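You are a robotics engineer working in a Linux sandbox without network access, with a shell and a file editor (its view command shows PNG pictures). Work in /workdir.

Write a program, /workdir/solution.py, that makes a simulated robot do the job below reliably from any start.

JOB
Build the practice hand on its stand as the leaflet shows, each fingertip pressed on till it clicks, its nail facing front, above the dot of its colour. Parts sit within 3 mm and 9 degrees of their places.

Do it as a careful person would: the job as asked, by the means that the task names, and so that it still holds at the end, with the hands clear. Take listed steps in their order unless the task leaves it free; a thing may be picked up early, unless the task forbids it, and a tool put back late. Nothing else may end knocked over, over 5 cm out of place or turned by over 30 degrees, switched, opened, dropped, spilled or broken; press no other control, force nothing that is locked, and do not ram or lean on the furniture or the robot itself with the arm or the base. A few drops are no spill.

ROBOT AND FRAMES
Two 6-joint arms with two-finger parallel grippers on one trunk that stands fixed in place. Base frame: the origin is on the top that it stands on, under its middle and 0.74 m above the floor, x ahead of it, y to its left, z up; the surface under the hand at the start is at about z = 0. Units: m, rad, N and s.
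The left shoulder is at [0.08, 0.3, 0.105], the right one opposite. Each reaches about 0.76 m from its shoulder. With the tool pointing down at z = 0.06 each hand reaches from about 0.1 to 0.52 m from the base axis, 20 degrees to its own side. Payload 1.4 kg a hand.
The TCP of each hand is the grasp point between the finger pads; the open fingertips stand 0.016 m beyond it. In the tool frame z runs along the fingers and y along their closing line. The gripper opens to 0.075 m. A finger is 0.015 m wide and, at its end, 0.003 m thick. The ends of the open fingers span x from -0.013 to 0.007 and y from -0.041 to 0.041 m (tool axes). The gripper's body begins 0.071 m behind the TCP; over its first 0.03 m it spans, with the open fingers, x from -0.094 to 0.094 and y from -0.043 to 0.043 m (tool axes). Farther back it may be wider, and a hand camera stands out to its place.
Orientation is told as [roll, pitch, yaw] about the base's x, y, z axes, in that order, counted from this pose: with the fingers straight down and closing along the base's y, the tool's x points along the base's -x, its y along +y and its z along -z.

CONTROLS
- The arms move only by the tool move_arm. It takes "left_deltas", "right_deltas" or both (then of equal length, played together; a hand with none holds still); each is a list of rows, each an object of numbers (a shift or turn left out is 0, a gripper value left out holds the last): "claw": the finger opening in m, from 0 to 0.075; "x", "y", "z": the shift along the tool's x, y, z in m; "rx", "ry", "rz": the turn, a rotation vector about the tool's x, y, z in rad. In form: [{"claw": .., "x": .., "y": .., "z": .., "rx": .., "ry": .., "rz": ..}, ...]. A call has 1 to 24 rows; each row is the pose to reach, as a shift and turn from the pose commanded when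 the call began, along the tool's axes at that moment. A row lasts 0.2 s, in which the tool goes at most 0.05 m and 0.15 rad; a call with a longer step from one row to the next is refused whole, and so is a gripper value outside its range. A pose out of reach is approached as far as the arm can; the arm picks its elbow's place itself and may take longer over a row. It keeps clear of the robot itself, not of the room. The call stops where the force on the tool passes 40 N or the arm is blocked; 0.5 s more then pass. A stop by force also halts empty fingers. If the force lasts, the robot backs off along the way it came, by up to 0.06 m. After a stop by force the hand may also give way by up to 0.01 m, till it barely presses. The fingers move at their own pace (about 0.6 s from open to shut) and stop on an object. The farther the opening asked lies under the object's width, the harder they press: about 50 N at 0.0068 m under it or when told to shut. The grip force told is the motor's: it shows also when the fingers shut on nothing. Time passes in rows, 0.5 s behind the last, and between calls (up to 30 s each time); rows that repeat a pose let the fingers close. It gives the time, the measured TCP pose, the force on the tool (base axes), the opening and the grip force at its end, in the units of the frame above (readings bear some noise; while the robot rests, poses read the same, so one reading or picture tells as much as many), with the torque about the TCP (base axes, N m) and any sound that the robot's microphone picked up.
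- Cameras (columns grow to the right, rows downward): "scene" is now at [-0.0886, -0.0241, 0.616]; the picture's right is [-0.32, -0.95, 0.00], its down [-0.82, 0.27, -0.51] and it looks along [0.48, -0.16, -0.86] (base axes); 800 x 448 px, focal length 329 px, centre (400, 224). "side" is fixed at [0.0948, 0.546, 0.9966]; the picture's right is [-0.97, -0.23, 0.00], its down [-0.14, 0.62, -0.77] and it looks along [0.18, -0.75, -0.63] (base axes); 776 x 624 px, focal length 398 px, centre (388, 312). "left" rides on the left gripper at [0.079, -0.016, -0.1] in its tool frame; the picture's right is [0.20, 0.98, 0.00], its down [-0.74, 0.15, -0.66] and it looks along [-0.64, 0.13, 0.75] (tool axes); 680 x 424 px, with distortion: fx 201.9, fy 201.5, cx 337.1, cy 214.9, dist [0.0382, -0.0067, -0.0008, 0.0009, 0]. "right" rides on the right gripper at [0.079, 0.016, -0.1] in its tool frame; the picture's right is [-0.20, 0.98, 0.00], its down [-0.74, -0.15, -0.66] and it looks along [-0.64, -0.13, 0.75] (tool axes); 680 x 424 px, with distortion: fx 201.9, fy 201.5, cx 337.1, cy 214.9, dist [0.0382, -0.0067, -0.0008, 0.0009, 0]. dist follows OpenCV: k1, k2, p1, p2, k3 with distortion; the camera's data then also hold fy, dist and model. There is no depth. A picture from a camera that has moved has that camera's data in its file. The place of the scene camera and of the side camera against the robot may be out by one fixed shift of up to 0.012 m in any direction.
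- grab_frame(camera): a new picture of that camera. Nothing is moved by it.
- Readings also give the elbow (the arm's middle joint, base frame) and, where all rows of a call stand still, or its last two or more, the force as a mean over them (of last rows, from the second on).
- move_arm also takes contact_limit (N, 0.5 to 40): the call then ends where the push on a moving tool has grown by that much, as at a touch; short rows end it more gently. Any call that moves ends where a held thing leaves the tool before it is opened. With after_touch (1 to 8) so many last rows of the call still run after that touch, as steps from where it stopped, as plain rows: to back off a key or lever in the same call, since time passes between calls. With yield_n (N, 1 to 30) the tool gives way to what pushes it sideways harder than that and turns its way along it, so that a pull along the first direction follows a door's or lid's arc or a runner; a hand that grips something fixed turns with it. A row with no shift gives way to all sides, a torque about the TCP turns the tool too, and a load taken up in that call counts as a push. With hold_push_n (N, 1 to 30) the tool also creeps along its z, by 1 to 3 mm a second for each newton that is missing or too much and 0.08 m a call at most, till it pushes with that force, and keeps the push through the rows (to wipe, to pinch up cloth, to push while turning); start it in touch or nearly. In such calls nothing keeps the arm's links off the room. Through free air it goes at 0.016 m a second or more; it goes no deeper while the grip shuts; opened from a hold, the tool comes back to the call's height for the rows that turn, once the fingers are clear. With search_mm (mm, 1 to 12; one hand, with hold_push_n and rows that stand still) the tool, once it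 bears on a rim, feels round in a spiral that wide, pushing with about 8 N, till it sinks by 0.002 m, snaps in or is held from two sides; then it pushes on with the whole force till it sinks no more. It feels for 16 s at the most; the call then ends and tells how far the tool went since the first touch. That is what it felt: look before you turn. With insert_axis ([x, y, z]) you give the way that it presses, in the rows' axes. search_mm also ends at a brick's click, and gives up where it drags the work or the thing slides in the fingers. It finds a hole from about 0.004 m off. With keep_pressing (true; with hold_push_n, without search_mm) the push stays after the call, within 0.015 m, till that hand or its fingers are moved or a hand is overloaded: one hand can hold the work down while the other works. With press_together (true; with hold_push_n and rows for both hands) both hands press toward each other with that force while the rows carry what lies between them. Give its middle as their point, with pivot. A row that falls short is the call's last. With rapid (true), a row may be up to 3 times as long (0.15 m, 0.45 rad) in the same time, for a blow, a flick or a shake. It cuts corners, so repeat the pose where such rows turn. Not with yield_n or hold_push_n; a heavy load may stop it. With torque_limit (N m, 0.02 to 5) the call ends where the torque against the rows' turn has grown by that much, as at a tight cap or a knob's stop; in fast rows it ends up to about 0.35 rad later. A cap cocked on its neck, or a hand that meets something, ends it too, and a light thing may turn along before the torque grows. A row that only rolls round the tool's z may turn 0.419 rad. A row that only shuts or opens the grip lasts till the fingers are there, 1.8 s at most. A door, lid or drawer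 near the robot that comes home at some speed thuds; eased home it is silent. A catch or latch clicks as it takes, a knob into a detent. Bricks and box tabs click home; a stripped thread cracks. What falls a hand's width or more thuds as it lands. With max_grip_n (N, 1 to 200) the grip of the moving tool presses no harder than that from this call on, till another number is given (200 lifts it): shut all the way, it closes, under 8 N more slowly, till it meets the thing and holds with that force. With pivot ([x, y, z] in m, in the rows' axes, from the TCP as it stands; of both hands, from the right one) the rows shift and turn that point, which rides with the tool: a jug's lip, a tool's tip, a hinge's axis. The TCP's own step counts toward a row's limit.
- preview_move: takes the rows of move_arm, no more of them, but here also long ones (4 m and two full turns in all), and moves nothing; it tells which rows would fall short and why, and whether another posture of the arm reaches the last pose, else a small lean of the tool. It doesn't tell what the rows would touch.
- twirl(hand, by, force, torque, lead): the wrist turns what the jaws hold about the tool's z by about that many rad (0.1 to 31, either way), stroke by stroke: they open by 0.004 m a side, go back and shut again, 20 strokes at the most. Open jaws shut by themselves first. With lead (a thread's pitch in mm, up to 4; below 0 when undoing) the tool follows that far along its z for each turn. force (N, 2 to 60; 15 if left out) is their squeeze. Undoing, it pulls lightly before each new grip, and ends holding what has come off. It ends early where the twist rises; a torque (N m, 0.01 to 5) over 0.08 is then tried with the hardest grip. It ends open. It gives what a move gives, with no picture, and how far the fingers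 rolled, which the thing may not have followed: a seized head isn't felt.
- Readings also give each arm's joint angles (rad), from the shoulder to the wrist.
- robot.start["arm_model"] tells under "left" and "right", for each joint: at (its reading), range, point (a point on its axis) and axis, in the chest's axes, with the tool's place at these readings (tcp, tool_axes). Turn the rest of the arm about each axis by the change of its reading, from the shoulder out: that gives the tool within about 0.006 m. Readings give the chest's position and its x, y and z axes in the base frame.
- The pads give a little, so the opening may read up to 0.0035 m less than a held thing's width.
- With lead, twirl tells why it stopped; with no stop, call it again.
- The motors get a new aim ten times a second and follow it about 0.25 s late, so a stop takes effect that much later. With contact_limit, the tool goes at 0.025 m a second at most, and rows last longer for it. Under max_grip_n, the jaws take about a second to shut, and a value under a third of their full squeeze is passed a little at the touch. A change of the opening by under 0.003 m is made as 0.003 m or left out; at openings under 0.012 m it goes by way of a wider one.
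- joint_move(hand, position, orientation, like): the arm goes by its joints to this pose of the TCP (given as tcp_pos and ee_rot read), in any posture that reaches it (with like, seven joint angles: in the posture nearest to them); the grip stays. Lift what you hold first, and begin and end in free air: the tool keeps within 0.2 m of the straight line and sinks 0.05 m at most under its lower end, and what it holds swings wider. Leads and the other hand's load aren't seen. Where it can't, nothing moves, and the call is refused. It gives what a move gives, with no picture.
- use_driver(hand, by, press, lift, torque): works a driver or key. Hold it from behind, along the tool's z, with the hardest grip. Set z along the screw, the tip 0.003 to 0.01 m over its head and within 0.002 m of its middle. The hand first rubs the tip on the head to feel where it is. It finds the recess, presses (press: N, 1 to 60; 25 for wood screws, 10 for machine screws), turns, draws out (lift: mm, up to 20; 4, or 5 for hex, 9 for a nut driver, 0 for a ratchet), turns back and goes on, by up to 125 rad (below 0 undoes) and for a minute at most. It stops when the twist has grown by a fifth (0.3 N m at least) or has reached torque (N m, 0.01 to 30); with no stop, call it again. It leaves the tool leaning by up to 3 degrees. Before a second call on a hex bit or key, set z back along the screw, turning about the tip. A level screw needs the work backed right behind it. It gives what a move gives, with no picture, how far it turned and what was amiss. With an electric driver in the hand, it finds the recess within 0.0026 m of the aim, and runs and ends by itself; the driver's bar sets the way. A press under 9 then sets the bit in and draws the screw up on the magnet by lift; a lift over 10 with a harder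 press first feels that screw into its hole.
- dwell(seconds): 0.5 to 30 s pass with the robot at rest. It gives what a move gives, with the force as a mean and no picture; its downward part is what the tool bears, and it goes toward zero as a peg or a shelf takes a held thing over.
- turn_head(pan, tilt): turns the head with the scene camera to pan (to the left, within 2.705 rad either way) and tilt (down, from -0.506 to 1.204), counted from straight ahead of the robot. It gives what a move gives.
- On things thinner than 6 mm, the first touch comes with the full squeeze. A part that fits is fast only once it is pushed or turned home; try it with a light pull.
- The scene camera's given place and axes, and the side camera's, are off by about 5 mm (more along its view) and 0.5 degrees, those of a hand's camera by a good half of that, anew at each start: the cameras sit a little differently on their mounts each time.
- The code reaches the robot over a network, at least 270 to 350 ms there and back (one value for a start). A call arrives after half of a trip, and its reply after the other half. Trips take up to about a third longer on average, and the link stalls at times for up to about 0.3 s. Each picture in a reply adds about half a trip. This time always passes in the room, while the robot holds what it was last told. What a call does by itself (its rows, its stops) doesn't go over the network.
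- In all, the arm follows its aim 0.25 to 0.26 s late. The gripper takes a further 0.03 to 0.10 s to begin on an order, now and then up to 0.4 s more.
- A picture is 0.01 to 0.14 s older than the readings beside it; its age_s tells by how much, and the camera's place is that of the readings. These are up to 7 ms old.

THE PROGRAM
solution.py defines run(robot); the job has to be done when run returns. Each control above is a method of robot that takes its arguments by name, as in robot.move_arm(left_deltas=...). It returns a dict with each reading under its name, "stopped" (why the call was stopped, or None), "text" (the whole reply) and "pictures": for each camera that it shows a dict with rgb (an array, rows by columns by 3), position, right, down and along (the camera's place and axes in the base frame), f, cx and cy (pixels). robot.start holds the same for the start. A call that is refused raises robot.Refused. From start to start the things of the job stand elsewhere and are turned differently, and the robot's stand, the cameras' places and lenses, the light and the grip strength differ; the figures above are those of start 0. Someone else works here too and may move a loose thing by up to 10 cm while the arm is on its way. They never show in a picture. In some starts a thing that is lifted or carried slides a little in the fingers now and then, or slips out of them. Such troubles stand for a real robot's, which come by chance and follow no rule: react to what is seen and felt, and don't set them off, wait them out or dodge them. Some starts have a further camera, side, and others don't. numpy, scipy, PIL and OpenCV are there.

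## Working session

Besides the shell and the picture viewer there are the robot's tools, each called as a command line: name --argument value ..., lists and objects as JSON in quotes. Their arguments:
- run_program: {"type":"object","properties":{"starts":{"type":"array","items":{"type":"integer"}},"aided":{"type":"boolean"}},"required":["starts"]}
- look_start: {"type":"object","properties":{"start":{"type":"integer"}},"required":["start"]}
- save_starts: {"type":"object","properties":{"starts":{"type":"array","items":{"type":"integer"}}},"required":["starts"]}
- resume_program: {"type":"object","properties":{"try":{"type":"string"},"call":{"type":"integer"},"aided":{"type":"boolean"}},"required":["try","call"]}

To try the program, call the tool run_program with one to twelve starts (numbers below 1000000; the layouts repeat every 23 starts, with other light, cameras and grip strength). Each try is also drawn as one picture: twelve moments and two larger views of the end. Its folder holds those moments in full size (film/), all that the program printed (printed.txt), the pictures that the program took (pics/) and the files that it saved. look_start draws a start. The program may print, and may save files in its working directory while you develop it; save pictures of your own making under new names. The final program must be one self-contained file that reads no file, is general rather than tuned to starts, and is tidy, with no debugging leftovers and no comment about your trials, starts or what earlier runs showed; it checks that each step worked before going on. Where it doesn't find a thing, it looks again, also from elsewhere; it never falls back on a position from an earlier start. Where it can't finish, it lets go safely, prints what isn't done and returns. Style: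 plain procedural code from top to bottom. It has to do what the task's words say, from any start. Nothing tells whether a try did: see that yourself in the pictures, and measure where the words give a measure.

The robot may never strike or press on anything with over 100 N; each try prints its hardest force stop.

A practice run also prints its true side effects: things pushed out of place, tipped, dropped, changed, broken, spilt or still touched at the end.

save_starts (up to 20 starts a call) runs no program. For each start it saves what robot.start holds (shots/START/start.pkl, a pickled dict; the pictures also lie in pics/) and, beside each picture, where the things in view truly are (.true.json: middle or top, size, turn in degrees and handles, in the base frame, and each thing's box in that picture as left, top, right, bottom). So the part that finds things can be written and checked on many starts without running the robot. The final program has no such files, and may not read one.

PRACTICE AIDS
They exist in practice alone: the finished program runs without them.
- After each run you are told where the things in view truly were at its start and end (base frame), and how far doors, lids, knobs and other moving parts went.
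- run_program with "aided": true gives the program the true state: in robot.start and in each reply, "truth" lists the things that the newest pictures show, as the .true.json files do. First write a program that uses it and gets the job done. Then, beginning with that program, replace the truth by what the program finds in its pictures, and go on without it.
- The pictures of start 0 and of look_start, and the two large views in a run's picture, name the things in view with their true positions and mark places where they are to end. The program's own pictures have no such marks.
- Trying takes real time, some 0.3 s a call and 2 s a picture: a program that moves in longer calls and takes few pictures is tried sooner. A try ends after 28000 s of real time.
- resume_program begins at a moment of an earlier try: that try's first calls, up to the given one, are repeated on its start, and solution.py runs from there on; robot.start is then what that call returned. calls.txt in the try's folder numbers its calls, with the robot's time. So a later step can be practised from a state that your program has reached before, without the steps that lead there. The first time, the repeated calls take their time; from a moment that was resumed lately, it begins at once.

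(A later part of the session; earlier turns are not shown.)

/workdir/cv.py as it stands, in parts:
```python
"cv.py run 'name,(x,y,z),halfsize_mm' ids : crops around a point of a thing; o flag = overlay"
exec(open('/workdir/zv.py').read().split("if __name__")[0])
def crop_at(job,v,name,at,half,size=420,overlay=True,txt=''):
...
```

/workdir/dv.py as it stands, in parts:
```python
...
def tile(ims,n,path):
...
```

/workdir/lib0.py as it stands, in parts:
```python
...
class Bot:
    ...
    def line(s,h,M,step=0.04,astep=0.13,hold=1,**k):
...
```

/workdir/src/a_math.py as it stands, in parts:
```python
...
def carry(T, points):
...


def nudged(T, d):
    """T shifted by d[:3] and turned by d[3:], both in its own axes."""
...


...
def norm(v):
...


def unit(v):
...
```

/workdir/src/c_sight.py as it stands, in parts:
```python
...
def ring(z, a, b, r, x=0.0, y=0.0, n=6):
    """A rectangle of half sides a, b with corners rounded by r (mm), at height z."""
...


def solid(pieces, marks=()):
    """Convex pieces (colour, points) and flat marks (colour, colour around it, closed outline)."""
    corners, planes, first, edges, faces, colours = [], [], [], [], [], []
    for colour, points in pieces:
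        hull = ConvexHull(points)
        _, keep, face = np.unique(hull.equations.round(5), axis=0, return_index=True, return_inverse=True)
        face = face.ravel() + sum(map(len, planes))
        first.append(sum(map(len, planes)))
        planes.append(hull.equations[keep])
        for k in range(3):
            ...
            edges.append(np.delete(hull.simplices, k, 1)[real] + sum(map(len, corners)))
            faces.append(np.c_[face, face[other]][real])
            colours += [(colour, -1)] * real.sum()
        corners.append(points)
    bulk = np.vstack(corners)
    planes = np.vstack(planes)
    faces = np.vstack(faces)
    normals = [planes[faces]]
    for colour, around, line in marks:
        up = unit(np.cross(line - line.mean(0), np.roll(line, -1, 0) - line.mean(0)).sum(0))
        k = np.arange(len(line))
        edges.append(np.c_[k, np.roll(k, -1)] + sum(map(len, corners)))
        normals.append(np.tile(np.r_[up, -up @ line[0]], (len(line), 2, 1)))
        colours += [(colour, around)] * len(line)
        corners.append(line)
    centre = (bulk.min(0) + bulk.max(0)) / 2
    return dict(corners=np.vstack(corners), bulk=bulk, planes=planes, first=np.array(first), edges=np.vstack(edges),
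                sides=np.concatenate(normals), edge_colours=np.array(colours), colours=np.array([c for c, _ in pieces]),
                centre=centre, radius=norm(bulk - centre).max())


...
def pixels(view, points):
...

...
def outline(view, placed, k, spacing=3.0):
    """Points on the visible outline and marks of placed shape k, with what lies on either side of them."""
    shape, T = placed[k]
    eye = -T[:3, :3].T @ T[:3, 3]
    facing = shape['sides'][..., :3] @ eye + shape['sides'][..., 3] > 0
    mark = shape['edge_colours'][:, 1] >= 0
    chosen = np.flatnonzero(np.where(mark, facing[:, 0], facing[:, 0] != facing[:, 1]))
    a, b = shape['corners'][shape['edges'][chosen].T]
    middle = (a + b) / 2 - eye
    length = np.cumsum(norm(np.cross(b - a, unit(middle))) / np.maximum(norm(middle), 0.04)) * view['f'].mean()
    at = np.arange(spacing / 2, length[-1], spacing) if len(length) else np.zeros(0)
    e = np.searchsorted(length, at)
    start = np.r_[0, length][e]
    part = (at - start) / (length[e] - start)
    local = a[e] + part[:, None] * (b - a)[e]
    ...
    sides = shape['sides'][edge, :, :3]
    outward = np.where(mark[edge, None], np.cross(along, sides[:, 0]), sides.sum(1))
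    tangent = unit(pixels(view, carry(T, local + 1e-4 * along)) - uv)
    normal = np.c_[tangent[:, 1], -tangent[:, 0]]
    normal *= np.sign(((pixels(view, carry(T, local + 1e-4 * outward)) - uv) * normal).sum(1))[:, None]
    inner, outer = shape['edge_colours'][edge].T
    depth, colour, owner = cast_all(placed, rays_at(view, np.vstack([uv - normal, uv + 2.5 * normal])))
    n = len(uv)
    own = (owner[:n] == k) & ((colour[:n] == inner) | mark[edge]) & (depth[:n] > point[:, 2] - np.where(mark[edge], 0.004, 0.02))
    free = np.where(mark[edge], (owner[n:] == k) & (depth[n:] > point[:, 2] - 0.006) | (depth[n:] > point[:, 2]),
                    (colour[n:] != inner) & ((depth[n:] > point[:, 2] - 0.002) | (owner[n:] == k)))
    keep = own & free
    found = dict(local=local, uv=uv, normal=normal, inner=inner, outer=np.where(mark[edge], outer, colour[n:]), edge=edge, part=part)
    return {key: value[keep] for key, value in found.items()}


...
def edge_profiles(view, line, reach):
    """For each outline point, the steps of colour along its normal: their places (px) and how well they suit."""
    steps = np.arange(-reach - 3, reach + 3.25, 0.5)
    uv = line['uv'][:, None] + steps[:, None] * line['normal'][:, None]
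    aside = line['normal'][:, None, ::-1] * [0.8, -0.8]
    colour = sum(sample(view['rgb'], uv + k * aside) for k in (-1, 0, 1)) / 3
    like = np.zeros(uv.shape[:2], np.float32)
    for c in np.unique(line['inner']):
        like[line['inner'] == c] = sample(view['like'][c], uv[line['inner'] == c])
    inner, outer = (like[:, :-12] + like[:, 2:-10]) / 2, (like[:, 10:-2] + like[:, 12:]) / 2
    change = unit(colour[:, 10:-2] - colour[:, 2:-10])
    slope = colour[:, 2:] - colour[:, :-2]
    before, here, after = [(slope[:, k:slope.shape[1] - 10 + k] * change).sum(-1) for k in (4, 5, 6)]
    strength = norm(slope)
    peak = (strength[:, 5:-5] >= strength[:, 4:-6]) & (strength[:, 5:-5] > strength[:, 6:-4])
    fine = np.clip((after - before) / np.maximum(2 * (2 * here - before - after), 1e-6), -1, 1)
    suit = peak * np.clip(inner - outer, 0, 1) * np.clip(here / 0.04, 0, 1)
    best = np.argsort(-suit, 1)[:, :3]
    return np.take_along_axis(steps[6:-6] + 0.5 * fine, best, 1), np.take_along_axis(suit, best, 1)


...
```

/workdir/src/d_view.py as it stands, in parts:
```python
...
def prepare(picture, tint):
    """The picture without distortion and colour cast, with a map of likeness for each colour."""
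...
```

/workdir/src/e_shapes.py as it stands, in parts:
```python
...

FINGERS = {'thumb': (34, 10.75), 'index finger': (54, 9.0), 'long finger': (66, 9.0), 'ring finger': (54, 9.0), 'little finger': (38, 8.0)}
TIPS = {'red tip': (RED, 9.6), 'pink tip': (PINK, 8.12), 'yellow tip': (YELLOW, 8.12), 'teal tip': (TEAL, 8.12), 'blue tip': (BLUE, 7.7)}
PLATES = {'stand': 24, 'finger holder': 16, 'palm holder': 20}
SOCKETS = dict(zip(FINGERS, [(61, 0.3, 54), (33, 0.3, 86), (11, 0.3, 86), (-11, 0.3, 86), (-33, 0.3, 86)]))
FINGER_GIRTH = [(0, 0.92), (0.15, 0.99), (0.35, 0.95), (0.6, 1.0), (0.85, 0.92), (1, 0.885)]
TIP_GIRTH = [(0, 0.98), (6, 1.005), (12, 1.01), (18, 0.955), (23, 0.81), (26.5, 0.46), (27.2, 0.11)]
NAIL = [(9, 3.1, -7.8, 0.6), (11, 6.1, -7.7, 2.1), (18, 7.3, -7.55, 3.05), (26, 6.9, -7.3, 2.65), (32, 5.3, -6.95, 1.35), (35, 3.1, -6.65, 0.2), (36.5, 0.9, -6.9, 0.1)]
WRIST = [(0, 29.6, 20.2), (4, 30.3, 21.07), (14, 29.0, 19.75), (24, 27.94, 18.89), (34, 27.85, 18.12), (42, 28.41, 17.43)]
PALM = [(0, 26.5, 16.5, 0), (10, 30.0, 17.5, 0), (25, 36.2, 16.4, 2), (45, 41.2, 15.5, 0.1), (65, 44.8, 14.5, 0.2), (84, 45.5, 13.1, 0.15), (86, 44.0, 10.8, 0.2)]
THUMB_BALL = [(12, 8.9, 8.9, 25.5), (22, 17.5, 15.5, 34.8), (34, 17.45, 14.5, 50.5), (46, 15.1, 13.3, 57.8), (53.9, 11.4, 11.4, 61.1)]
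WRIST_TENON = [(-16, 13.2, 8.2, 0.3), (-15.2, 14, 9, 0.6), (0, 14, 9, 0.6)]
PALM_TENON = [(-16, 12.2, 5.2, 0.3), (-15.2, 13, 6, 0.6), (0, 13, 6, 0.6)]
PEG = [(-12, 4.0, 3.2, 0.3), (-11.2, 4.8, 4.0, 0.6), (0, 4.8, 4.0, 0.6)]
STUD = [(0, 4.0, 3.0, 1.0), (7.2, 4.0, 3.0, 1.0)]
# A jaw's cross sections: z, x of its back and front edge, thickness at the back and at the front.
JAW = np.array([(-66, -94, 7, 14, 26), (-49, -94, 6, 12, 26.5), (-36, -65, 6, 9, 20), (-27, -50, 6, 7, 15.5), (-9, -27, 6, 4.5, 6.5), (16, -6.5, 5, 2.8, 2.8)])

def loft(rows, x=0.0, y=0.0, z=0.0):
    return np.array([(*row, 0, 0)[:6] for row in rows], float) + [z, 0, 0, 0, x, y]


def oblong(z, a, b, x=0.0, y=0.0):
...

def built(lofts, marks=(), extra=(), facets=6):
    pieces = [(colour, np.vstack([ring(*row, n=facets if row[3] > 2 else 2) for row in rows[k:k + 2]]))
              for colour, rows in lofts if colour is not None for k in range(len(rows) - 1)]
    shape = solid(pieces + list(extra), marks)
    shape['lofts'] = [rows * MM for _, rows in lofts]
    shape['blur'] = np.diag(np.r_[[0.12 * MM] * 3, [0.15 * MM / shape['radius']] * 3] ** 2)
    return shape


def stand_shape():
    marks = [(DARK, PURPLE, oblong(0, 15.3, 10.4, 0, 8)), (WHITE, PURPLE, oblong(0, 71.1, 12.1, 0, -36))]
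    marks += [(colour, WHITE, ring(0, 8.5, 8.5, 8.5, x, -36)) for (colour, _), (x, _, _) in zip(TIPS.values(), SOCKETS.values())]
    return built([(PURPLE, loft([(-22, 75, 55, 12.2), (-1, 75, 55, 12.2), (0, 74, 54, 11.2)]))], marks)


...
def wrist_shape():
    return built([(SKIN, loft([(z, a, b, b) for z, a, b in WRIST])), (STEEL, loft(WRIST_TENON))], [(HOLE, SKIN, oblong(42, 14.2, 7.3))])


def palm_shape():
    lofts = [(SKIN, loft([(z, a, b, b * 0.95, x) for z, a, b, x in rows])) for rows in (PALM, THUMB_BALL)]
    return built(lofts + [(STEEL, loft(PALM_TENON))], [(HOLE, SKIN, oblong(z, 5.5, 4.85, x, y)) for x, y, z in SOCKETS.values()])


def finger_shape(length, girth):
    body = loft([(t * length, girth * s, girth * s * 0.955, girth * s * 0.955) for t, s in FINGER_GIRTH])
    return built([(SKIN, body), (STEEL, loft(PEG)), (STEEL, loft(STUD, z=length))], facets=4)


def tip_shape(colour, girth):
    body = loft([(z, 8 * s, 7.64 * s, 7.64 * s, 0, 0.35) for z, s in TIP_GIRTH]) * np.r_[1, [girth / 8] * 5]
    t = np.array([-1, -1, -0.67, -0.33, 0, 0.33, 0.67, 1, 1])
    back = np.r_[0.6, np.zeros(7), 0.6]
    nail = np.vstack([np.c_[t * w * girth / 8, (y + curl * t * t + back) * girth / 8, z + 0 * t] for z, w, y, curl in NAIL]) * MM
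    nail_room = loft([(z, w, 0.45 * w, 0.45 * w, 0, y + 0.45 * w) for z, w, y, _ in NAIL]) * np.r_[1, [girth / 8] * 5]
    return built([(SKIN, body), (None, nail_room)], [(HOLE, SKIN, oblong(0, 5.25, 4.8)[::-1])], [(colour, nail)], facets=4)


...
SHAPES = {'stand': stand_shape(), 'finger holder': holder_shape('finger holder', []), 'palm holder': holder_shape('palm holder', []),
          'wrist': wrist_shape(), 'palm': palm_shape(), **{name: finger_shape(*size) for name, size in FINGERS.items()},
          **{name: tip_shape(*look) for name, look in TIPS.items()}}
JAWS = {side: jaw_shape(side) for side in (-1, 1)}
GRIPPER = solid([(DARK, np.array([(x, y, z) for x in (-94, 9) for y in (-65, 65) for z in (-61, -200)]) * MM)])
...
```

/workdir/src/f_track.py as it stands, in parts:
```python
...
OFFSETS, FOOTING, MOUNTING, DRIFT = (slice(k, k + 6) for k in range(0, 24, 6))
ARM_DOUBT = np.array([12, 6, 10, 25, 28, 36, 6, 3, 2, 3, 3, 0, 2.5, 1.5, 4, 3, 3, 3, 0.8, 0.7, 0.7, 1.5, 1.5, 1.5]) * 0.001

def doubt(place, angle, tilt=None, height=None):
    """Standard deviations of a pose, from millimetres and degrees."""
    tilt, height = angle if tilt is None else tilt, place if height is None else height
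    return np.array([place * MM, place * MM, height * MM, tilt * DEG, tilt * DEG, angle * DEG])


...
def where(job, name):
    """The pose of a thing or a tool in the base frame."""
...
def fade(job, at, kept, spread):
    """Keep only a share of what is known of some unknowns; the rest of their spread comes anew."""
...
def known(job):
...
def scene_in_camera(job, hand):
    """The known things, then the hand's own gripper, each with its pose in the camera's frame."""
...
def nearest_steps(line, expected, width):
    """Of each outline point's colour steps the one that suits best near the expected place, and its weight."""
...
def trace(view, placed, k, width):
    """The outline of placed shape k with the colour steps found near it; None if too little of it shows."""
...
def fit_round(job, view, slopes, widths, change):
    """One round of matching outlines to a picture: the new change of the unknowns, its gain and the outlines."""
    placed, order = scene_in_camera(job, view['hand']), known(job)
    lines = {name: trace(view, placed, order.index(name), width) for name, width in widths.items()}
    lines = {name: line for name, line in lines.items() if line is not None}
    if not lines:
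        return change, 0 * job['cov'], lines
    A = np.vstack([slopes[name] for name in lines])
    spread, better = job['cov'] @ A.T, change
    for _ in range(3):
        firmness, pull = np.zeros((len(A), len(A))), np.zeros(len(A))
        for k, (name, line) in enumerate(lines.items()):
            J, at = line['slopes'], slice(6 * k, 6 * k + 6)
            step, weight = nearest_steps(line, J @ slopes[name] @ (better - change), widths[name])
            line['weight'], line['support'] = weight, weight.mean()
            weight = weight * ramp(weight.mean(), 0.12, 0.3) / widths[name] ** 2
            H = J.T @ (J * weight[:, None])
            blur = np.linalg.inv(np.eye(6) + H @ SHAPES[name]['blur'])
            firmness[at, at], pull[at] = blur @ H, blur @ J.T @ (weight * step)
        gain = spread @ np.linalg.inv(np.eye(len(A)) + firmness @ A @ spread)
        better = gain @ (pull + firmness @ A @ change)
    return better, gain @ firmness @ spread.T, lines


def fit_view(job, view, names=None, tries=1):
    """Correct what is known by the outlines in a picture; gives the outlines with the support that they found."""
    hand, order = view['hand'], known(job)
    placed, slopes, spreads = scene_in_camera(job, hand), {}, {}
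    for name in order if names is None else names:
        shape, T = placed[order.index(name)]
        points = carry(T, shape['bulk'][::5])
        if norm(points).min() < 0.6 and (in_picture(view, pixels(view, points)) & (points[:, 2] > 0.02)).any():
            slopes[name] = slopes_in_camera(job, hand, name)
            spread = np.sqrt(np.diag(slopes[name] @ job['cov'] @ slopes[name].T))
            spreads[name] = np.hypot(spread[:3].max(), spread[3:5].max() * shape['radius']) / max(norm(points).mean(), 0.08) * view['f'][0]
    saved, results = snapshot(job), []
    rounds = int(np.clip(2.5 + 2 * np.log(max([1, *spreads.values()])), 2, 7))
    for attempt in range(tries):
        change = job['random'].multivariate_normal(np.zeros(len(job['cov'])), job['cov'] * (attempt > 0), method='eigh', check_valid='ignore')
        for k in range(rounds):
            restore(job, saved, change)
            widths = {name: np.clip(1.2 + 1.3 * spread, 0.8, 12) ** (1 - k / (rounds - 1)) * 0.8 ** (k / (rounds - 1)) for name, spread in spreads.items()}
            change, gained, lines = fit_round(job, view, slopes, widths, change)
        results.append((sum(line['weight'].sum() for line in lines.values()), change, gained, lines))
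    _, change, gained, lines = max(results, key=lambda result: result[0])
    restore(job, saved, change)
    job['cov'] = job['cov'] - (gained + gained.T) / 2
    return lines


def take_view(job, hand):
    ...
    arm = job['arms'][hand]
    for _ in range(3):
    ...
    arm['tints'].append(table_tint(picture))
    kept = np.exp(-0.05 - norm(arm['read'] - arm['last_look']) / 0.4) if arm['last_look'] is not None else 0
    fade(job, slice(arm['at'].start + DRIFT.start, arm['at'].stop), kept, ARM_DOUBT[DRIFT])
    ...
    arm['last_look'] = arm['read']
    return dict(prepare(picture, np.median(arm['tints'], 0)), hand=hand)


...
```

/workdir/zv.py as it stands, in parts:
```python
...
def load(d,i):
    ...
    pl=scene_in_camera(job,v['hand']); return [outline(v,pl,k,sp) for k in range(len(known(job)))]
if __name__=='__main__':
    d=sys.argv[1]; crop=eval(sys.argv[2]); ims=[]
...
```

View /workdir/v/t.jpg

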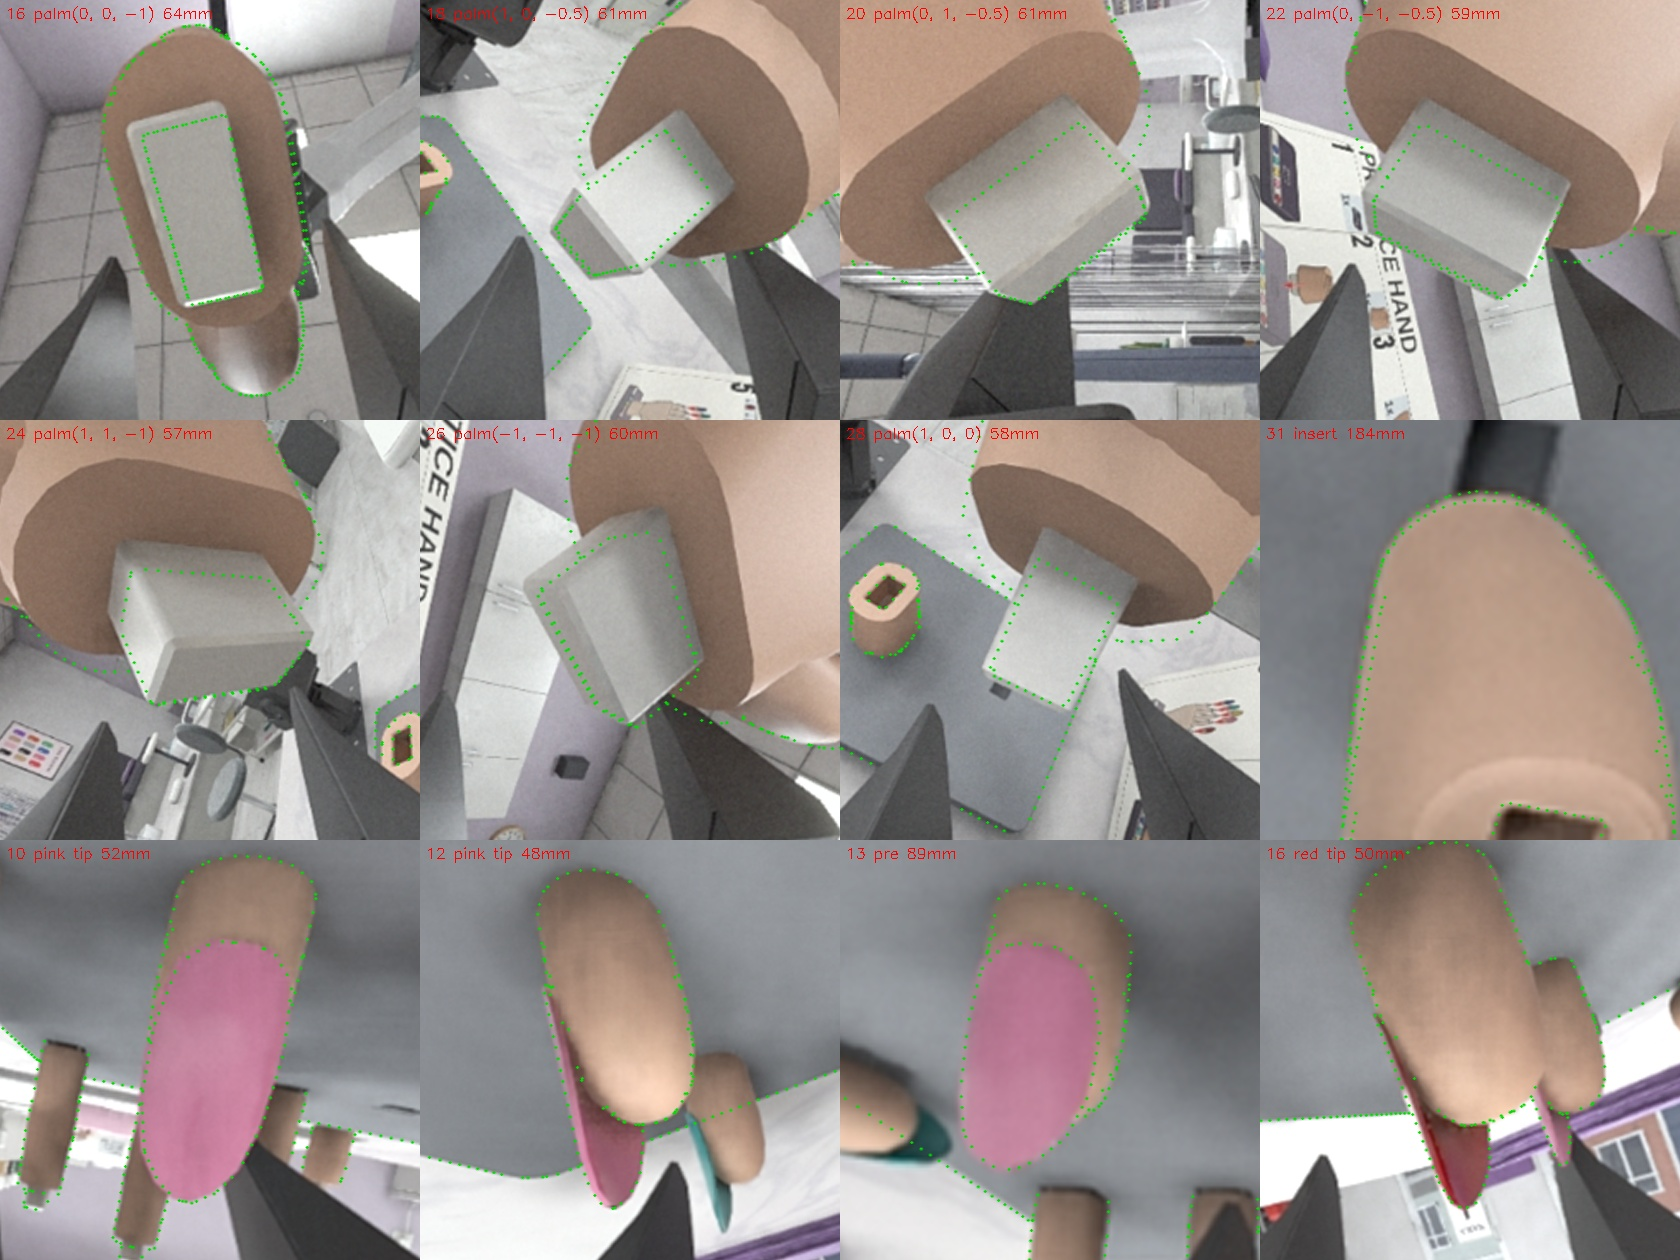

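```bash
cd /workdir && cp -r src old/src_020 && python3 - <<'EOF'
import re
def sub(path,a,b,count=1):
    s=open(path).read(); assert a in s,(path,a); open(path,'w').write(s.replace(a,b,count))
p='src/c_sight.py'
sub(p,'''    """Convex pieces (colour, points) and flat marks (colour, colour around it, closed outline)."""''',
 '''    """Convex pieces (colour, points) and marks (colour, colour around it, closed outline, lean).

    A mark with a lean is an edge of a hole's chamfer, which shows only from its front (1) or its back (-1).
    """''')
sub(p,'''    for colour, around, line in marks:
        up = unit(np.cross(line - line.mean(0), np.roll(line, -1, 0) - line.mean(0)).sum(0))
        k = np.arange(len(line))
        edges.append(np.c_[k, np.roll(k, -1)] + sum(map(len, corners)))
        normals.append(np.tile(np.r_[up, -up @ line[0]], (len(line), 2, 1)))
''','''    for colour, around, line, lean in marks:
        up = unit(np.cross(line - line.mean(0), np.roll(line, -1, 0) - line.mean(0)).sum(0))
        k = np.arange(len(line))
        edges.append(np.c_[k, np.roll(k, -1)] + sum(map(len, corners)))
        inward = np.cross(up, unit(np.roll(line, -1, 0) - line))
        both = np.stack([up + 0 * line, lean * (up + inward) if lean else up + 0 * line], 1)
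        normals.append(np.concatenate([both, -(both * line[:, None]).sum(2, keepdims=True)], 2))
''')
sub(p,"np.where(mark, facing[:, 0], facing[:, 0] != facing[:, 1])","np.where(mark, facing.all(1), facing[:, 0] != facing[:, 1])")
sub(p,"np.where(mark[edge], 0.004, 0.02))","np.where(mark[edge], 0.006, 0.02))")
sub(p,"suit = peak * np.clip(inner - outer, 0, 1) * np.clip(here / 0.04, 0, 1)",
      "any_step = 0.3 * ((line['inner'] == STEEL) & (line['outer'] != SKIN))[:, None]\n    suit = peak * np.clip(inner - outer, any_step, 1) * np.clip(here / 0.04, 0, 1)")
p='src/e_shapes.py'
s=open(p).read()
i=s.index('WRIST_TENON ='); j=s.index("# A jaw's")
s=s[:i]+'''# Pegs: half length, half width, height; the holes for them are a little wider, and both are chamfered.
WRIST_TENON, PALM_TENON, PEG, STUD = (15.0, 10.0, -16), (14.0, 7.0, -16), (5.0, 4.0, -12), (4.0, 3.0, 7)
HOLE_PLAY, HOLE_CHAMFER, PEG_CHAMFER = 0.3, 1.0, 1.0
'''+s[j:]
s=s.replace("(61, 0.3, 54), (33, 0.3, 86), (11, 0.3, 86), (-11, 0.3, 86), (-33, 0.3, 86)","(61, 0, 54), (33, 0, 86), (11, 0, 86), (-11, 0, 86), (-33, 0, 86)")
s=s.replace('''def built(''','''def peg(size, z=0.0):
    a, b, height = size
    c = np.sign(height) * PEG_CHAMFER
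    return STEEL, loft(sorted([(0, a, b, 1.0), (height - c, a, b, 1.0), (height, a - abs(c), b - abs(c), 0.4)]), z=z)


def hole(size, around, x, y, z):
    a, b, facing = size[0] + HOLE_PLAY, size[1] + HOLE_PLAY, -np.sign(size[2])
    return [(HOLE, around, oblong(z - facing * HOLE_CHAMFER, a, b, x, y)[::facing], 1),
            (HOLE, around, oblong(z, a + HOLE_CHAMFER, b + HOLE_CHAMFER, x, y)[::facing], -1)]


def built(''')
s=s.replace("[(DARK, PURPLE, oblong(0, 15.3, 10.4, 0, 8)), (WHITE, PURPLE, oblong(0, 71.1, 12.1, 0, -36))]","hole(WRIST_TENON, PURPLE, 0, 8, 0) + [(WHITE, PURPLE, oblong(0, 71.1, 12.1, 0, -36), 0)]")
s=s.replace("ring(0, 8.5, 8.5, 8.5, x, -36))","ring(0, 8.5, 8.5, 8.5, x, -36), 0)")
s=s.replace("(STEEL, loft(WRIST_TENON))], [(HOLE, SKIN, oblong(42, 14.2, 7.3))])","peg(WRIST_TENON)], hole(PALM_TENON, SKIN, 0, 0, 42))")
s=s.replace("[(STEEL, loft(PALM_TENON))], [(HOLE, SKIN, oblong(z, 5.5, 4.85, x, y)) for x, y, z in SOCKETS.values()])","[peg(PALM_TENON)], [mark for at in SOCKETS.values() for mark in hole(PEG, SKIN, *at)])")
s=s.replace("(STEEL, loft(PEG)), (STEEL, loft(STUD, z=length))], facets=4)","peg(PEG), peg(STUD, length)], facets=5)")
s=s.replace("[(HOLE, SKIN, oblong(0, 5.25, 4.8)[::-1])], [(colour, nail)], facets=4)","hole(STUD, SKIN, 0, 0, 0), [(colour, nail)], facets=5)")
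s=s.replace("body = loft([(t * length, girth * s, girth * s * 0.955, girth * s * 0.955) for t, s in FINGER_GIRTH])","body = loft([(t * length, girth * s, girth * s * OVAL, girth * s * OVAL) for t, s in FINGER_GIRTH])")
s=s.replace("(z, 8 * s, 7.64 * s, 7.64 * s, 0, 0.35)","(z, 8 * s, 8 * s * OVAL, 8 * s * OVAL, 0, TIP_Y)")
s=s.replace("(z, a, b, b * 0.95, x)","(z, a, b, b * PALM_ROUND, x)").replace("(z, a, b, b) for z, a, b in WRIST","(z, a, b, b * WRIST_ROUND) for z, a, b in WRIST")
s=s.replace("TIP_GIRTH =","OVAL, TIP_Y, PALM_ROUND, WRIST_ROUND = 0.955, 0.2, 0.95, 0.98\nTIP_GIRTH =",1)
open(p,'w').write(s)
p='src/f_track.py'
sub(p,'''            H = J.T @ (J * weight[:, None])
''','''            J = J - weight @ J / (weight.sum() + EDGE_BIAS ** -2 + np.sqrt(1 + weight.sum() * EDGE_BIAS ** 2) / EDGE_BIAS ** 2)
            H = J.T @ (J * weight[:, None])
''')
s=open(p).read()
i=s.index("            J = J - weight"); j=s.index("        gain = spread @")
s=s[:i]+'''            unbiased = weight[:, None] * (J - weight @ J / (weight.sum() + EDGE_BIAS ** -2))
            H = unbiased.T @ J
            blur = np.linalg.inv(np.eye(6) + H @ SHAPES[name]['blur'])
            firmness[at, at], pull[at] = blur @ H, blur @ unbiased.T @ step
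'''+s[j:]
s=s.replace("\n\n\ndef doubt(","\nEDGE_BIAS = 0.25\n\n\ndef doubt(",1)
s=s.replace("spreads[name] = np.hypot(spread[:3].max(), spread[3:5].max() * shape['radius'])","spreads[name] = norm([spread[:3].max(), spread[3:5].max() * shape['radius'], 0.0008])")
i=s.index("    kept = np.exp(-0.05"); j=s.index("    return dict(prepare(picture")
s=s[:i]+'''    for each in job['arms'].values():
        kept = np.exp(-0.05 - norm(each['read'] - each['last_look']) / 0.4) if each['last_look'] is not None else 0
        fade(job, slice(each['at'].start + DRIFT.start, each['at'].stop), kept, ARM_DOUBT[DRIFT])
        each.update(fix=np.r_[each['fix'][:DRIFT.start], kept * each['fix'][DRIFT]], last_look=each['read'])
'''+s[j:]
open(p,'w').write(s)
EOF
cat > sba.py <<'EOF'
"shape bundle adjustment on logged views"
exec(open('/workdir/zv.py').read().split("if __name__")[0])
import copy
SRC=open('/workdir/src/e_shapes.py').read()
BUILD=compile(SRC[SRC.index('def loft'):SRC.index('JAWS = ')],'b','exec')
TABLES=['FINGERS','TIPS','SOCKETS','FINGER_GIRTH','TIP_GIRTH','NAIL','WRIST','PALM','THUMB_BALL','WRIST_TENON','PALM_TENON','PEG','STUD','HOLE_PLAY','HOLE_CHAMFER','PEG_CHAMFER','OVAL','TIP_Y','PALM_ROUND','WRIST_ROUND']
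def aslist(x): return {k:aslist(v) for k,v in x.items()} if isinstance(x,dict) else [aslist(v) for v in x] if isinstance(x,(tuple,list)) else x
TAB={k:aslist(globals()[k]) for k in TABLES}
FREE_=[]
def free(s,*paths): FREE_.append((s,paths))
free(.3,('FINGERS','thumb',1)); free(.3,('FINGERS','little finger',1))
free(.3,('TIPS','red tip',1)); free(.3,('TIPS','blue tip',1))
free(.5,('SOCKETS','thumb',0)); free(.5,('SOCKETS','thumb',2))
for i in range(len(FINGER_GIRTH)): free(.04,('FINGER_GIRTH',i,1))
for i in range(len(TIP_GIRTH)): free(.04,('TIP_GIRTH',i,1))
free(.3,('TIP_GIRTH',len(TIP_GIRTH)-1,0)); free(.3,('TIP_GIRTH',len(TIP_GIRTH)-2,0))
for i in range(len(NAIL)):
    for c in(1,2,3): free(.25,('NAIL',i,c))
free(.4,('NAIL',0,0)); free(.4,('NAIL',len(NAIL)-1,0))
for t,cols in(('WRIST',(1,2)),('PALM',(1,2,3)),('THUMB_BALL',(1,2,3))):
    for i in range(len(TAB[t])):
        for c in cols: free(.7,(t,i,c))
for i in(1,2,3): free(1.,('THUMB_BALL',i,0))
free(1.,('PALM',len(PALM)-2,0))
for t in('WRIST_TENON','PALM_TENON','PEG','STUD'):
    for c in(0,1): free(.3,(t,c))
for t,s in(('HOLE_PLAY',.3),('HOLE_CHAMFER',.3),('PEG_CHAMFER',.3),('OVAL',.02),('TIP_Y',.3),('PALM_ROUND',.05),('WRIST_ROUND',.03)): free(s,(t,))
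def bump(tab,paths,d):
    for p in paths:
        o=tab
        for k in p[:-1]: o=o[k]
        o[p[-1]]+=d
def corners_only(pieces,marks=()):
    c=np.vstack([p for _,p in pieces]+[m[2] for m in marks]); return dict(corners=c,radius=1.)
def build(tab,quick=False):
    g=dict(globals()); g.update(tab)
    if quick: g['solid']=corners_only
    exec(BUILD,g); return g['SHAPES']
def alone(view,placed,k,spread,widths,tries=1,rnd=np.random.default_rng(0)):
    shape,T0=placed[k]; best=None; placed=list(placed)
    for t in range(tries):
        d=rnd.normal(0,spread)*(t>0)
        for w in widths:
            placed[k]=(shape,nudged(T0,d)); line=trace(view,placed,k,w)
            if line is None: break
            J=line['slopes']; e=np.zeros(6)
            for _ in range(3):
                step,wt=nearest_steps(line,J@e,w); W=wt/w**2
                e=np.linalg.solve(J.T@(J*W[:,None])+np.diag(spread**-2.),J.T@(W*step)-d/spread**2)
            d=d+e
        else:
            line.update(step=step,weight=wt,T=placed[k][1],e=e)
            if best is None or wt.sum()>best['weight'].sum(): best=line; best['Tn']=nudged(T0,d)
    return best
def init(runs):
    out=[]
    for d in runs:
        for i in range(1,len(glob.glob(d+'/views/*.pkl'))+1):
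            job,v,r=load(d,i)
            if r['tag']=='land' and i%4: continue
            if 'start65' in d and i>31: continue
            pl=scene_in_camera(job,v['hand']); order=known(job); good={}
            for k,n in sorted(enumerate(order),key=lambda x:x[1] not in PLATES):
                dist=norm(carry(pl[k][1],pl[k][0]['centre']))
                if n in PLATES or dist>(.27 if n in('wrist','palm') else .2) or trace(v,pl,k,1) is None: continue
                w0=np.clip(.003*200/dist,2,12)
                l=alone(v,pl,k,doubt(2,2),np.geomspace(w0,.8,6),3)
                if l is None: continue
                pl[k]=(pl[k][0],l['Tn'])
                if len(l['uv'])>30 and l['weight'].mean()>.35: good[k]=n
            out.append((d,i,[T for _,T in pl],order,good))
    return out
if __name__=='__main__':
    if sys.argv[1]=='init':
        pickle.dump(init(sys.argv[3:]),open(sys.argv[2],'wb')); sys.exit()
    V=sum([pickle.load(open(f,'rb')) for f in sys.argv[2:]],[]); x=np.zeros(len(FREE_)); sig=np.array([s for s,_ in FREE_]+[.3]*3); bias=np.zeros(3)
    for it in range(int(sys.argv[1])):
        tab=copy.deepcopy(TAB)
        for (s,p),d in zip(FREE_,x): bump(tab,p,d)
        SH=build(tab); base=build(tab,True); D={n:[] for n in SH}
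        for s,p in FREE_:
            t2=copy.deepcopy(tab); bump(t2,p,1e-3); q=build(t2,True)
            for n in SH: D[n].append((q[n]['corners']-base[n]['corners'])/1e-3)
        D={n:np.stack(v,-1) for n,v in D.items()}
        H=np.diag(sig**-2.); g=-np.r_[x,bias]/sig**2; st={}
        for d,i,Ts,order,good in V:
            if not good: continue
            job,v,r=load(d,i); pl=[(SH[n],T) for n,T in zip(order,Ts)]+list(zip([JAWS[-1],JAWS[1],GRIPPER],Ts[-3:]))
            for k,n in good.items():
                dist=norm(carry(pl[k][1],pl[k][0]['centre'])); wmin=max(.8,.0003*200/dist)
                l=alone(v,pl,k,doubt(1,1.5),[wmin*2.5,wmin*1.5,wmin] if it<2 else [wmin*1.3,wmin])
                if l is None: continue
                Ts[k]=l['Tn']; a,b=SH[n]['edges'][l['edge']].T; pt=l['part'][:,None,None]
                J=l['slopes']; Js=np.einsum('ni,nip->np',J[:,:3],D[n][a]*(1-pt)+D[n][b]*pt)
                kind=np.where(l['inner']==STEEL,1,np.where(l['inner']==HOLE,2,0)); Js=np.c_[Js,np.eye(3)[kind]]
                W=l['weight']/wmin**2*min(1,60/l['weight'].sum())*.3; res=l['step']-bias[kind]
                A=J.T@(J*W[:,None])+np.diag(doubt(3,3)**-2.); B=J.T@(Js*W[:,None])
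                H+=Js.T@(Js*W[:,None])-B.T@np.linalg.solve(A,B); g+=Js.T@(W*res)-B.T@np.linalg.solve(A,J.T@(W*res))
                st.setdefault(n,[]).append((l['weight'].mean(),np.sqrt((l['weight']*(l['step']-J@l['e'])**2).sum()/l['weight'].sum())))
        dx=np.linalg.solve(H,g); x+=dx[:-3]; bias+=dx[-3:]
        print(it,'bias',bias,' '.join('%s %d %.2f %.2f;'%(n[:4],len(s),*np.mean(s,0)) for n,s in st.items()),flush=True)
    tab=copy.deepcopy(TAB)
    for (s,p),d in zip(FREE_,x): bump(tab,p,d)
    def rd(o,k=3): return {a:rd(b) for a,b in o.items()} if isinstance(o,dict) else [rd(b) for b in o] if isinstance(o,list) and isinstance(o[0],list) else tuple(rd(b) for b in o) if isinstance(o,list) else round(float(o),3 if abs(o)<1.2 else 2)
    for k,t in tab.items(): print(k,'=',rd(t))
    pickle.dump(V,open('/workdir/sv_last.pkl','wb'))
EOF
export OMP_NUM_THREADS=1 OPENBLAS_NUM_THREADS=1
(time python3 sba.py init sv1.pkl runs/018_start19 runs/019_start19 runs/020_start42) 2>&1 | tail -5 &
(time python3 sba.py init sv2.pkl runs/018_start2 runs/020_start19 runs/020_start65) 2>&1 | tail -5; wait; time python3 sba.py 5 sv1.pkl sv2.pkl
```

```text
real	0m25.100s
user	0m23.850s
sys	0m0.509s

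real	0m29.063s
user	0m28.123s
sys	0m0.443s
0 bias [0.064 0.023 0.022] wris 58 0.81 0.37; palm 102 0.70 0.48; thum 34 0.60 0.47; inde 57 0.64 0.41; long 51 0.66 0.39; ring 41 0.56 0.43; litt 40 0.58 0.44; yell 52 0.70 0.38; blue 41 0.67 0.35; red  50 0.67 0.35; pink 36 0.72 0.36; teal 2 0.71 0.32;
1 bias [ 0.061  0.019 -0.014] wris 58 0.81 0.36; palm 102 0.72 0.45; thum 34 0.62 0.46; inde 57 0.65 0.40; long 51 0.67 0.38; ring 41 0.56 0.42; litt 40 0.58 0.43; yell 52 0.70 0.37; blue 41 0.67 0.34; red  50 0.67 0.34; pink 36 0.72 0.36; teal 2 0.70 0.32;
2 bias [ 0.072  0.017 -0.023] wris 58 0.81 0.36; palm 102 0.73 0.44; thum 34 0.62 0.45; inde 57 0.64 0.41; long 51 0.66 0.38; ring 41 0.55 0.43; litt 40 0.58 0.41; yell 52 0.71 0.36; blue 41 0.67 0.34; red  50 0.68 0.34; pink 36 0.72 0.36; teal 2 0.72 0.31;
3 bias [ 0.078  0.004 -0.02 ] wris 58 0.81 0.36; palm 102 0.74 0.43; thum 34 0.62 0.46; inde 57 0.64 0.41; long 51 0.66 0.38; ring 41 0.56 0.42; litt 40 0.59 0.41; yell 52 0.71 0.36; blue 41 0.68 0.34; red  50 0.68 0.34; pink 36 0.73 0.35; teal 2 0.72 0.33;
4 bias [ 0.074  0.013 -0.02 ] wris 58 0.81 0.36; palm 102 0.73 0.43; thum 34 0.63 0.45; inde 57 0.64 0.41; long 51 0.67 0.38; ring 41 0.57 0.42; litt 40 0.58 0.42; yell 52 0.71 0.37; blue 41 0.68 0.34; red  50 0.68 0.34; pink 36 0.73 0.35; teal 2 0.73 0.33;
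FINGERS = {'thumb': (34.0, 10.73), 'index finger': (54.0, 9.0), 'long finger': (66.0, 9.0), 'ring finger': (54.0, 9.0), 'little finger': (38.0, 7.95)}
TIPS = {'red tip': (5.0, 9.61), 'pink tip': (6.0, 8.12), 'yellow tip': (7.0, 8.12), 'teal tip': (8.0, 8.12), 'blue tip': (9.0, 7.67)}
SOCKETS = {'thumb': (61.0, 0.0, 53.97), 'index finger': (33.0, 0.0, 86.0), 'long finger': (11.0, 0.0, 86.0), 'ring finger': (-11.0, 0.0, 86.0), 'little finger': (-33.0, 0.0, 86.0)}
FINGER_GIRTH = [(0.0, 0.908), (0.15, 0.979), (0.35, 0.941), (0.6, 0.987), (0.85, 0.902), (1.0, 0.854)]
TIP_GIRTH = [(0.0, 0.983), (6.0, 1.0), (12.0, 1.0), (18.0, 0.943), (23.0, 0.78), (25.8, 0.509), (27.04, 0.107)]
NAIL = [(8.97, 3.04, -7.88, 0.557), (11.0, 6.02, -7.77, 1.97), (18.0, 7.12, -7.66, 3.05), (26.0, 6.73, -7.25, 2.65), (32.0, 5.07, -6.91, 1.28), (35.0, 2.77, -6.66, 0.192), (36.15, 0.838, -6.84, 0.153)]
WRIST = [(0.0, 28.58, 19.48), (4.0, 30.01, 20.42), (14.0, 28.9, 19.57), (24.0, 27.79, 18.73), (34.0, 27.73, 17.78), (42.0, 28.06, 17.09)]
PALM = [(0.0, 25.86, 16.71, 0.11), (10.0, 29.78, 16.92, 0.105), (25.0, 36.19, 16.43, 1.59), (45.0, 41.12, 15.62, -0.044), (65.0, 44.93, 14.87, -0.065), (83.84, 45.79, 12.94, 0.205), (86.0, 43.45, 10.55, 0.048)]
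THUMB_BALL = [(12.0, 9.41, 9.08, 26.01), (21.45, 17.32, 15.23, 34.43), (34.82, 17.33, 14.3, 50.84), (45.74, 14.81, 12.69, 57.93), (53.9, 11.08, 10.89, 61.11)]
WRIST_TENON = (14.9, 9.89, -16.0)
PALM_TENON = (13.89, 6.93, -16.0)
PEG = (5.16, 4.0, -12.0)
STUD = (3.87, 2.91, 7.0)
HOLE_PLAY = 0.346
HOLE_CHAMFER = 0.922
PEG_CHAMFER = 0.519
OVAL = 0.946
TIP_Y = 0.085
PALM_ROUND = 0.965
WRIST_ROUND = 1.001
real	1m4.795s
user	1m5.037s
sys	0m1.716s
```

```bash
cd /workdir && python3 - <<'EOF'
p='src/e_shapes.py'; s=open(p).read()
import re
def line(name,new):
    global s
    s,n=re.subn(r'^'+name+r' = .*$',name+' = '+new,s,1,flags=re.M); assert n,name
line('FINGERS',"{'thumb': (34, 10.75), 'index finger': (54, 9.0), 'long finger': (66, 9.0), 'ring finger': (54, 9.0), 'little finger': (38, 8.0)}")
line('TIPS',"{'red tip': (RED, 9.6), 'pink tip': (PINK, 8.1), 'yellow tip': (YELLOW, 8.1), 'teal tip': (TEAL, 8.1), 'blue tip': (BLUE, 7.67)}")
line('FINGER_GIRTH',"[(0, 0.905), (0.15, 0.98), (0.35, 0.94), (0.6, 0.99), (0.85, 0.905), (1, 0.855)]")
line('TIP_GIRTH',"[(0, 0.98), (6, 1.0), (12, 1.0), (18, 0.945), (23, 0.78), (25.8, 0.51), (27, 0.11)]")
line('NAIL',"[(9, 3.05, -7.95, 0.55), (11, 6.0, -7.85, 2.0), (18, 7.1, -7.75, 3.05), (26, 6.75, -7.35, 2.65), (32, 5.05, -7.0, 1.3), (35, 2.8, -6.75, 0.2), (36.2, 0.85, -6.9, 0.15)]")
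line('WRIST',"[(0, 28.6, 19.5), (4, 30.0, 20.45), (14, 28.9, 19.6), (24, 27.8, 18.75), (34, 27.75, 17.8), (42, 28.05, 17.1)]")
line('PALM',"[(0, 25.9, 16.7, 0), (10, 29.8, 16.9, 0), (25, 36.2, 16.45, 1.6), (45, 41.1, 15.6, 0), (65, 44.95, 14.9, 0), (83.9, 45.8, 12.95, 0.1), (86, 43.5, 10.6, 0)]")
line('THUMB_BALL',"[(12, 9.4, 9.1, 26.0), (21.5, 17.3, 15.2, 34.4), (34.8, 17.3, 14.3, 50.8), (45.8, 14.8, 12.7, 57.9), (54, 11.05, 10.9, 61.05)]")
s=s.replace("OVAL, TIP_Y, PALM_ROUND, WRIST_ROUND = 0.955, 0.2, 0.95, 0.98","OVAL, TIP_Y, PALM_ROUND, WRIST_ROUND = 0.948, 0.0, 0.965, 0.999")
s=s.replace("HOLE_PLAY, HOLE_CHAMFER, PEG_CHAMFER = 0.3, 1.0, 1.0","HOLE_PLAY, HOLE_CHAMFER, PEG_CHAMFER = 0.3, 0.95, 0.8")
open(p,'w').write(s)
EOF
cat > sv.py <<'EOF'
exec(open('/workdir/sba.py').read().split("if __name__=='__main__'")[0])
V={(d,i):(Ts,o,g) for d,i,Ts,o,g in pickle.load(open('/workdir/sv_last.pkl','rb'))}
ims=[]
for a in sys.argv[1:]:
    if a[0]=='r': d=a
    elif not a.isdigit(): n,at,half=eval(a)
    else:
        job,v,r=load(d,int(a)); Ts,o,g=V[d,int(a)]; pl=[(SHAPES[m],T) for m,T in zip(o,Ts)]+list(zip([JAWS[-1],JAWS[1],GRIPPER],Ts[-3:])); k=o.index(n)
        l=alone(v,pl,k,doubt(1,1.5),[2,1.2,.8]); size=420
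        p=carry(l['T'],np.array(at)*MM); uv=pixels(v,p); z=size/(2*half*MM/p[2]*v['f'][0]); M=np.array([[z,0,size/2-.5-z*uv[0]],[0,z,size/2-.5-z*uv[1]]])
        im=cv2.warpAffine((np.clip(v['rgb'][:,:,::-1]*.85,0,1)**.8*255).astype(np.uint8),M,(size,size),flags=cv2.INTER_CUBIC)
        for q,nn,st,w in zip(l['uv'],l['normal'],l['step'],l['weight']):
            q=M[:,:2]@q+M[:,2]; cv2.circle(im,(int(q[0]*16),int(q[1]*16)),20,(0,220,0) if w>.2 else (0,0,255),-1,cv2.LINE_AA,4)
        cv2.putText(im,'%s %s %.2f'%(a,r['tag'],l['weight'].mean()),(5,18),0,.5,(0,0,255),1); ims.append(im)
tile(ims,4,'v/t.jpg')
EOF
export OMP_NUM_THREADS=1 OPENBLAS_NUM_THREADS=1; python3 sv.py runs/020_start42 "'ring finger',(0,0,-6),18" 16 22 26 30 runs/020_start65 "'palm',(0,0,-6),36" 16 24 runs/019_start19 "'palm',(0,0,86),40" 17 21 runs/018_start19 "'little finger',(0,0,12),40" 40 44  "'index finger',(0,0,16),45" 68 72
```

```text
<stdin>:5: DeprecationWarning: 'count' is passed as positional argument
```

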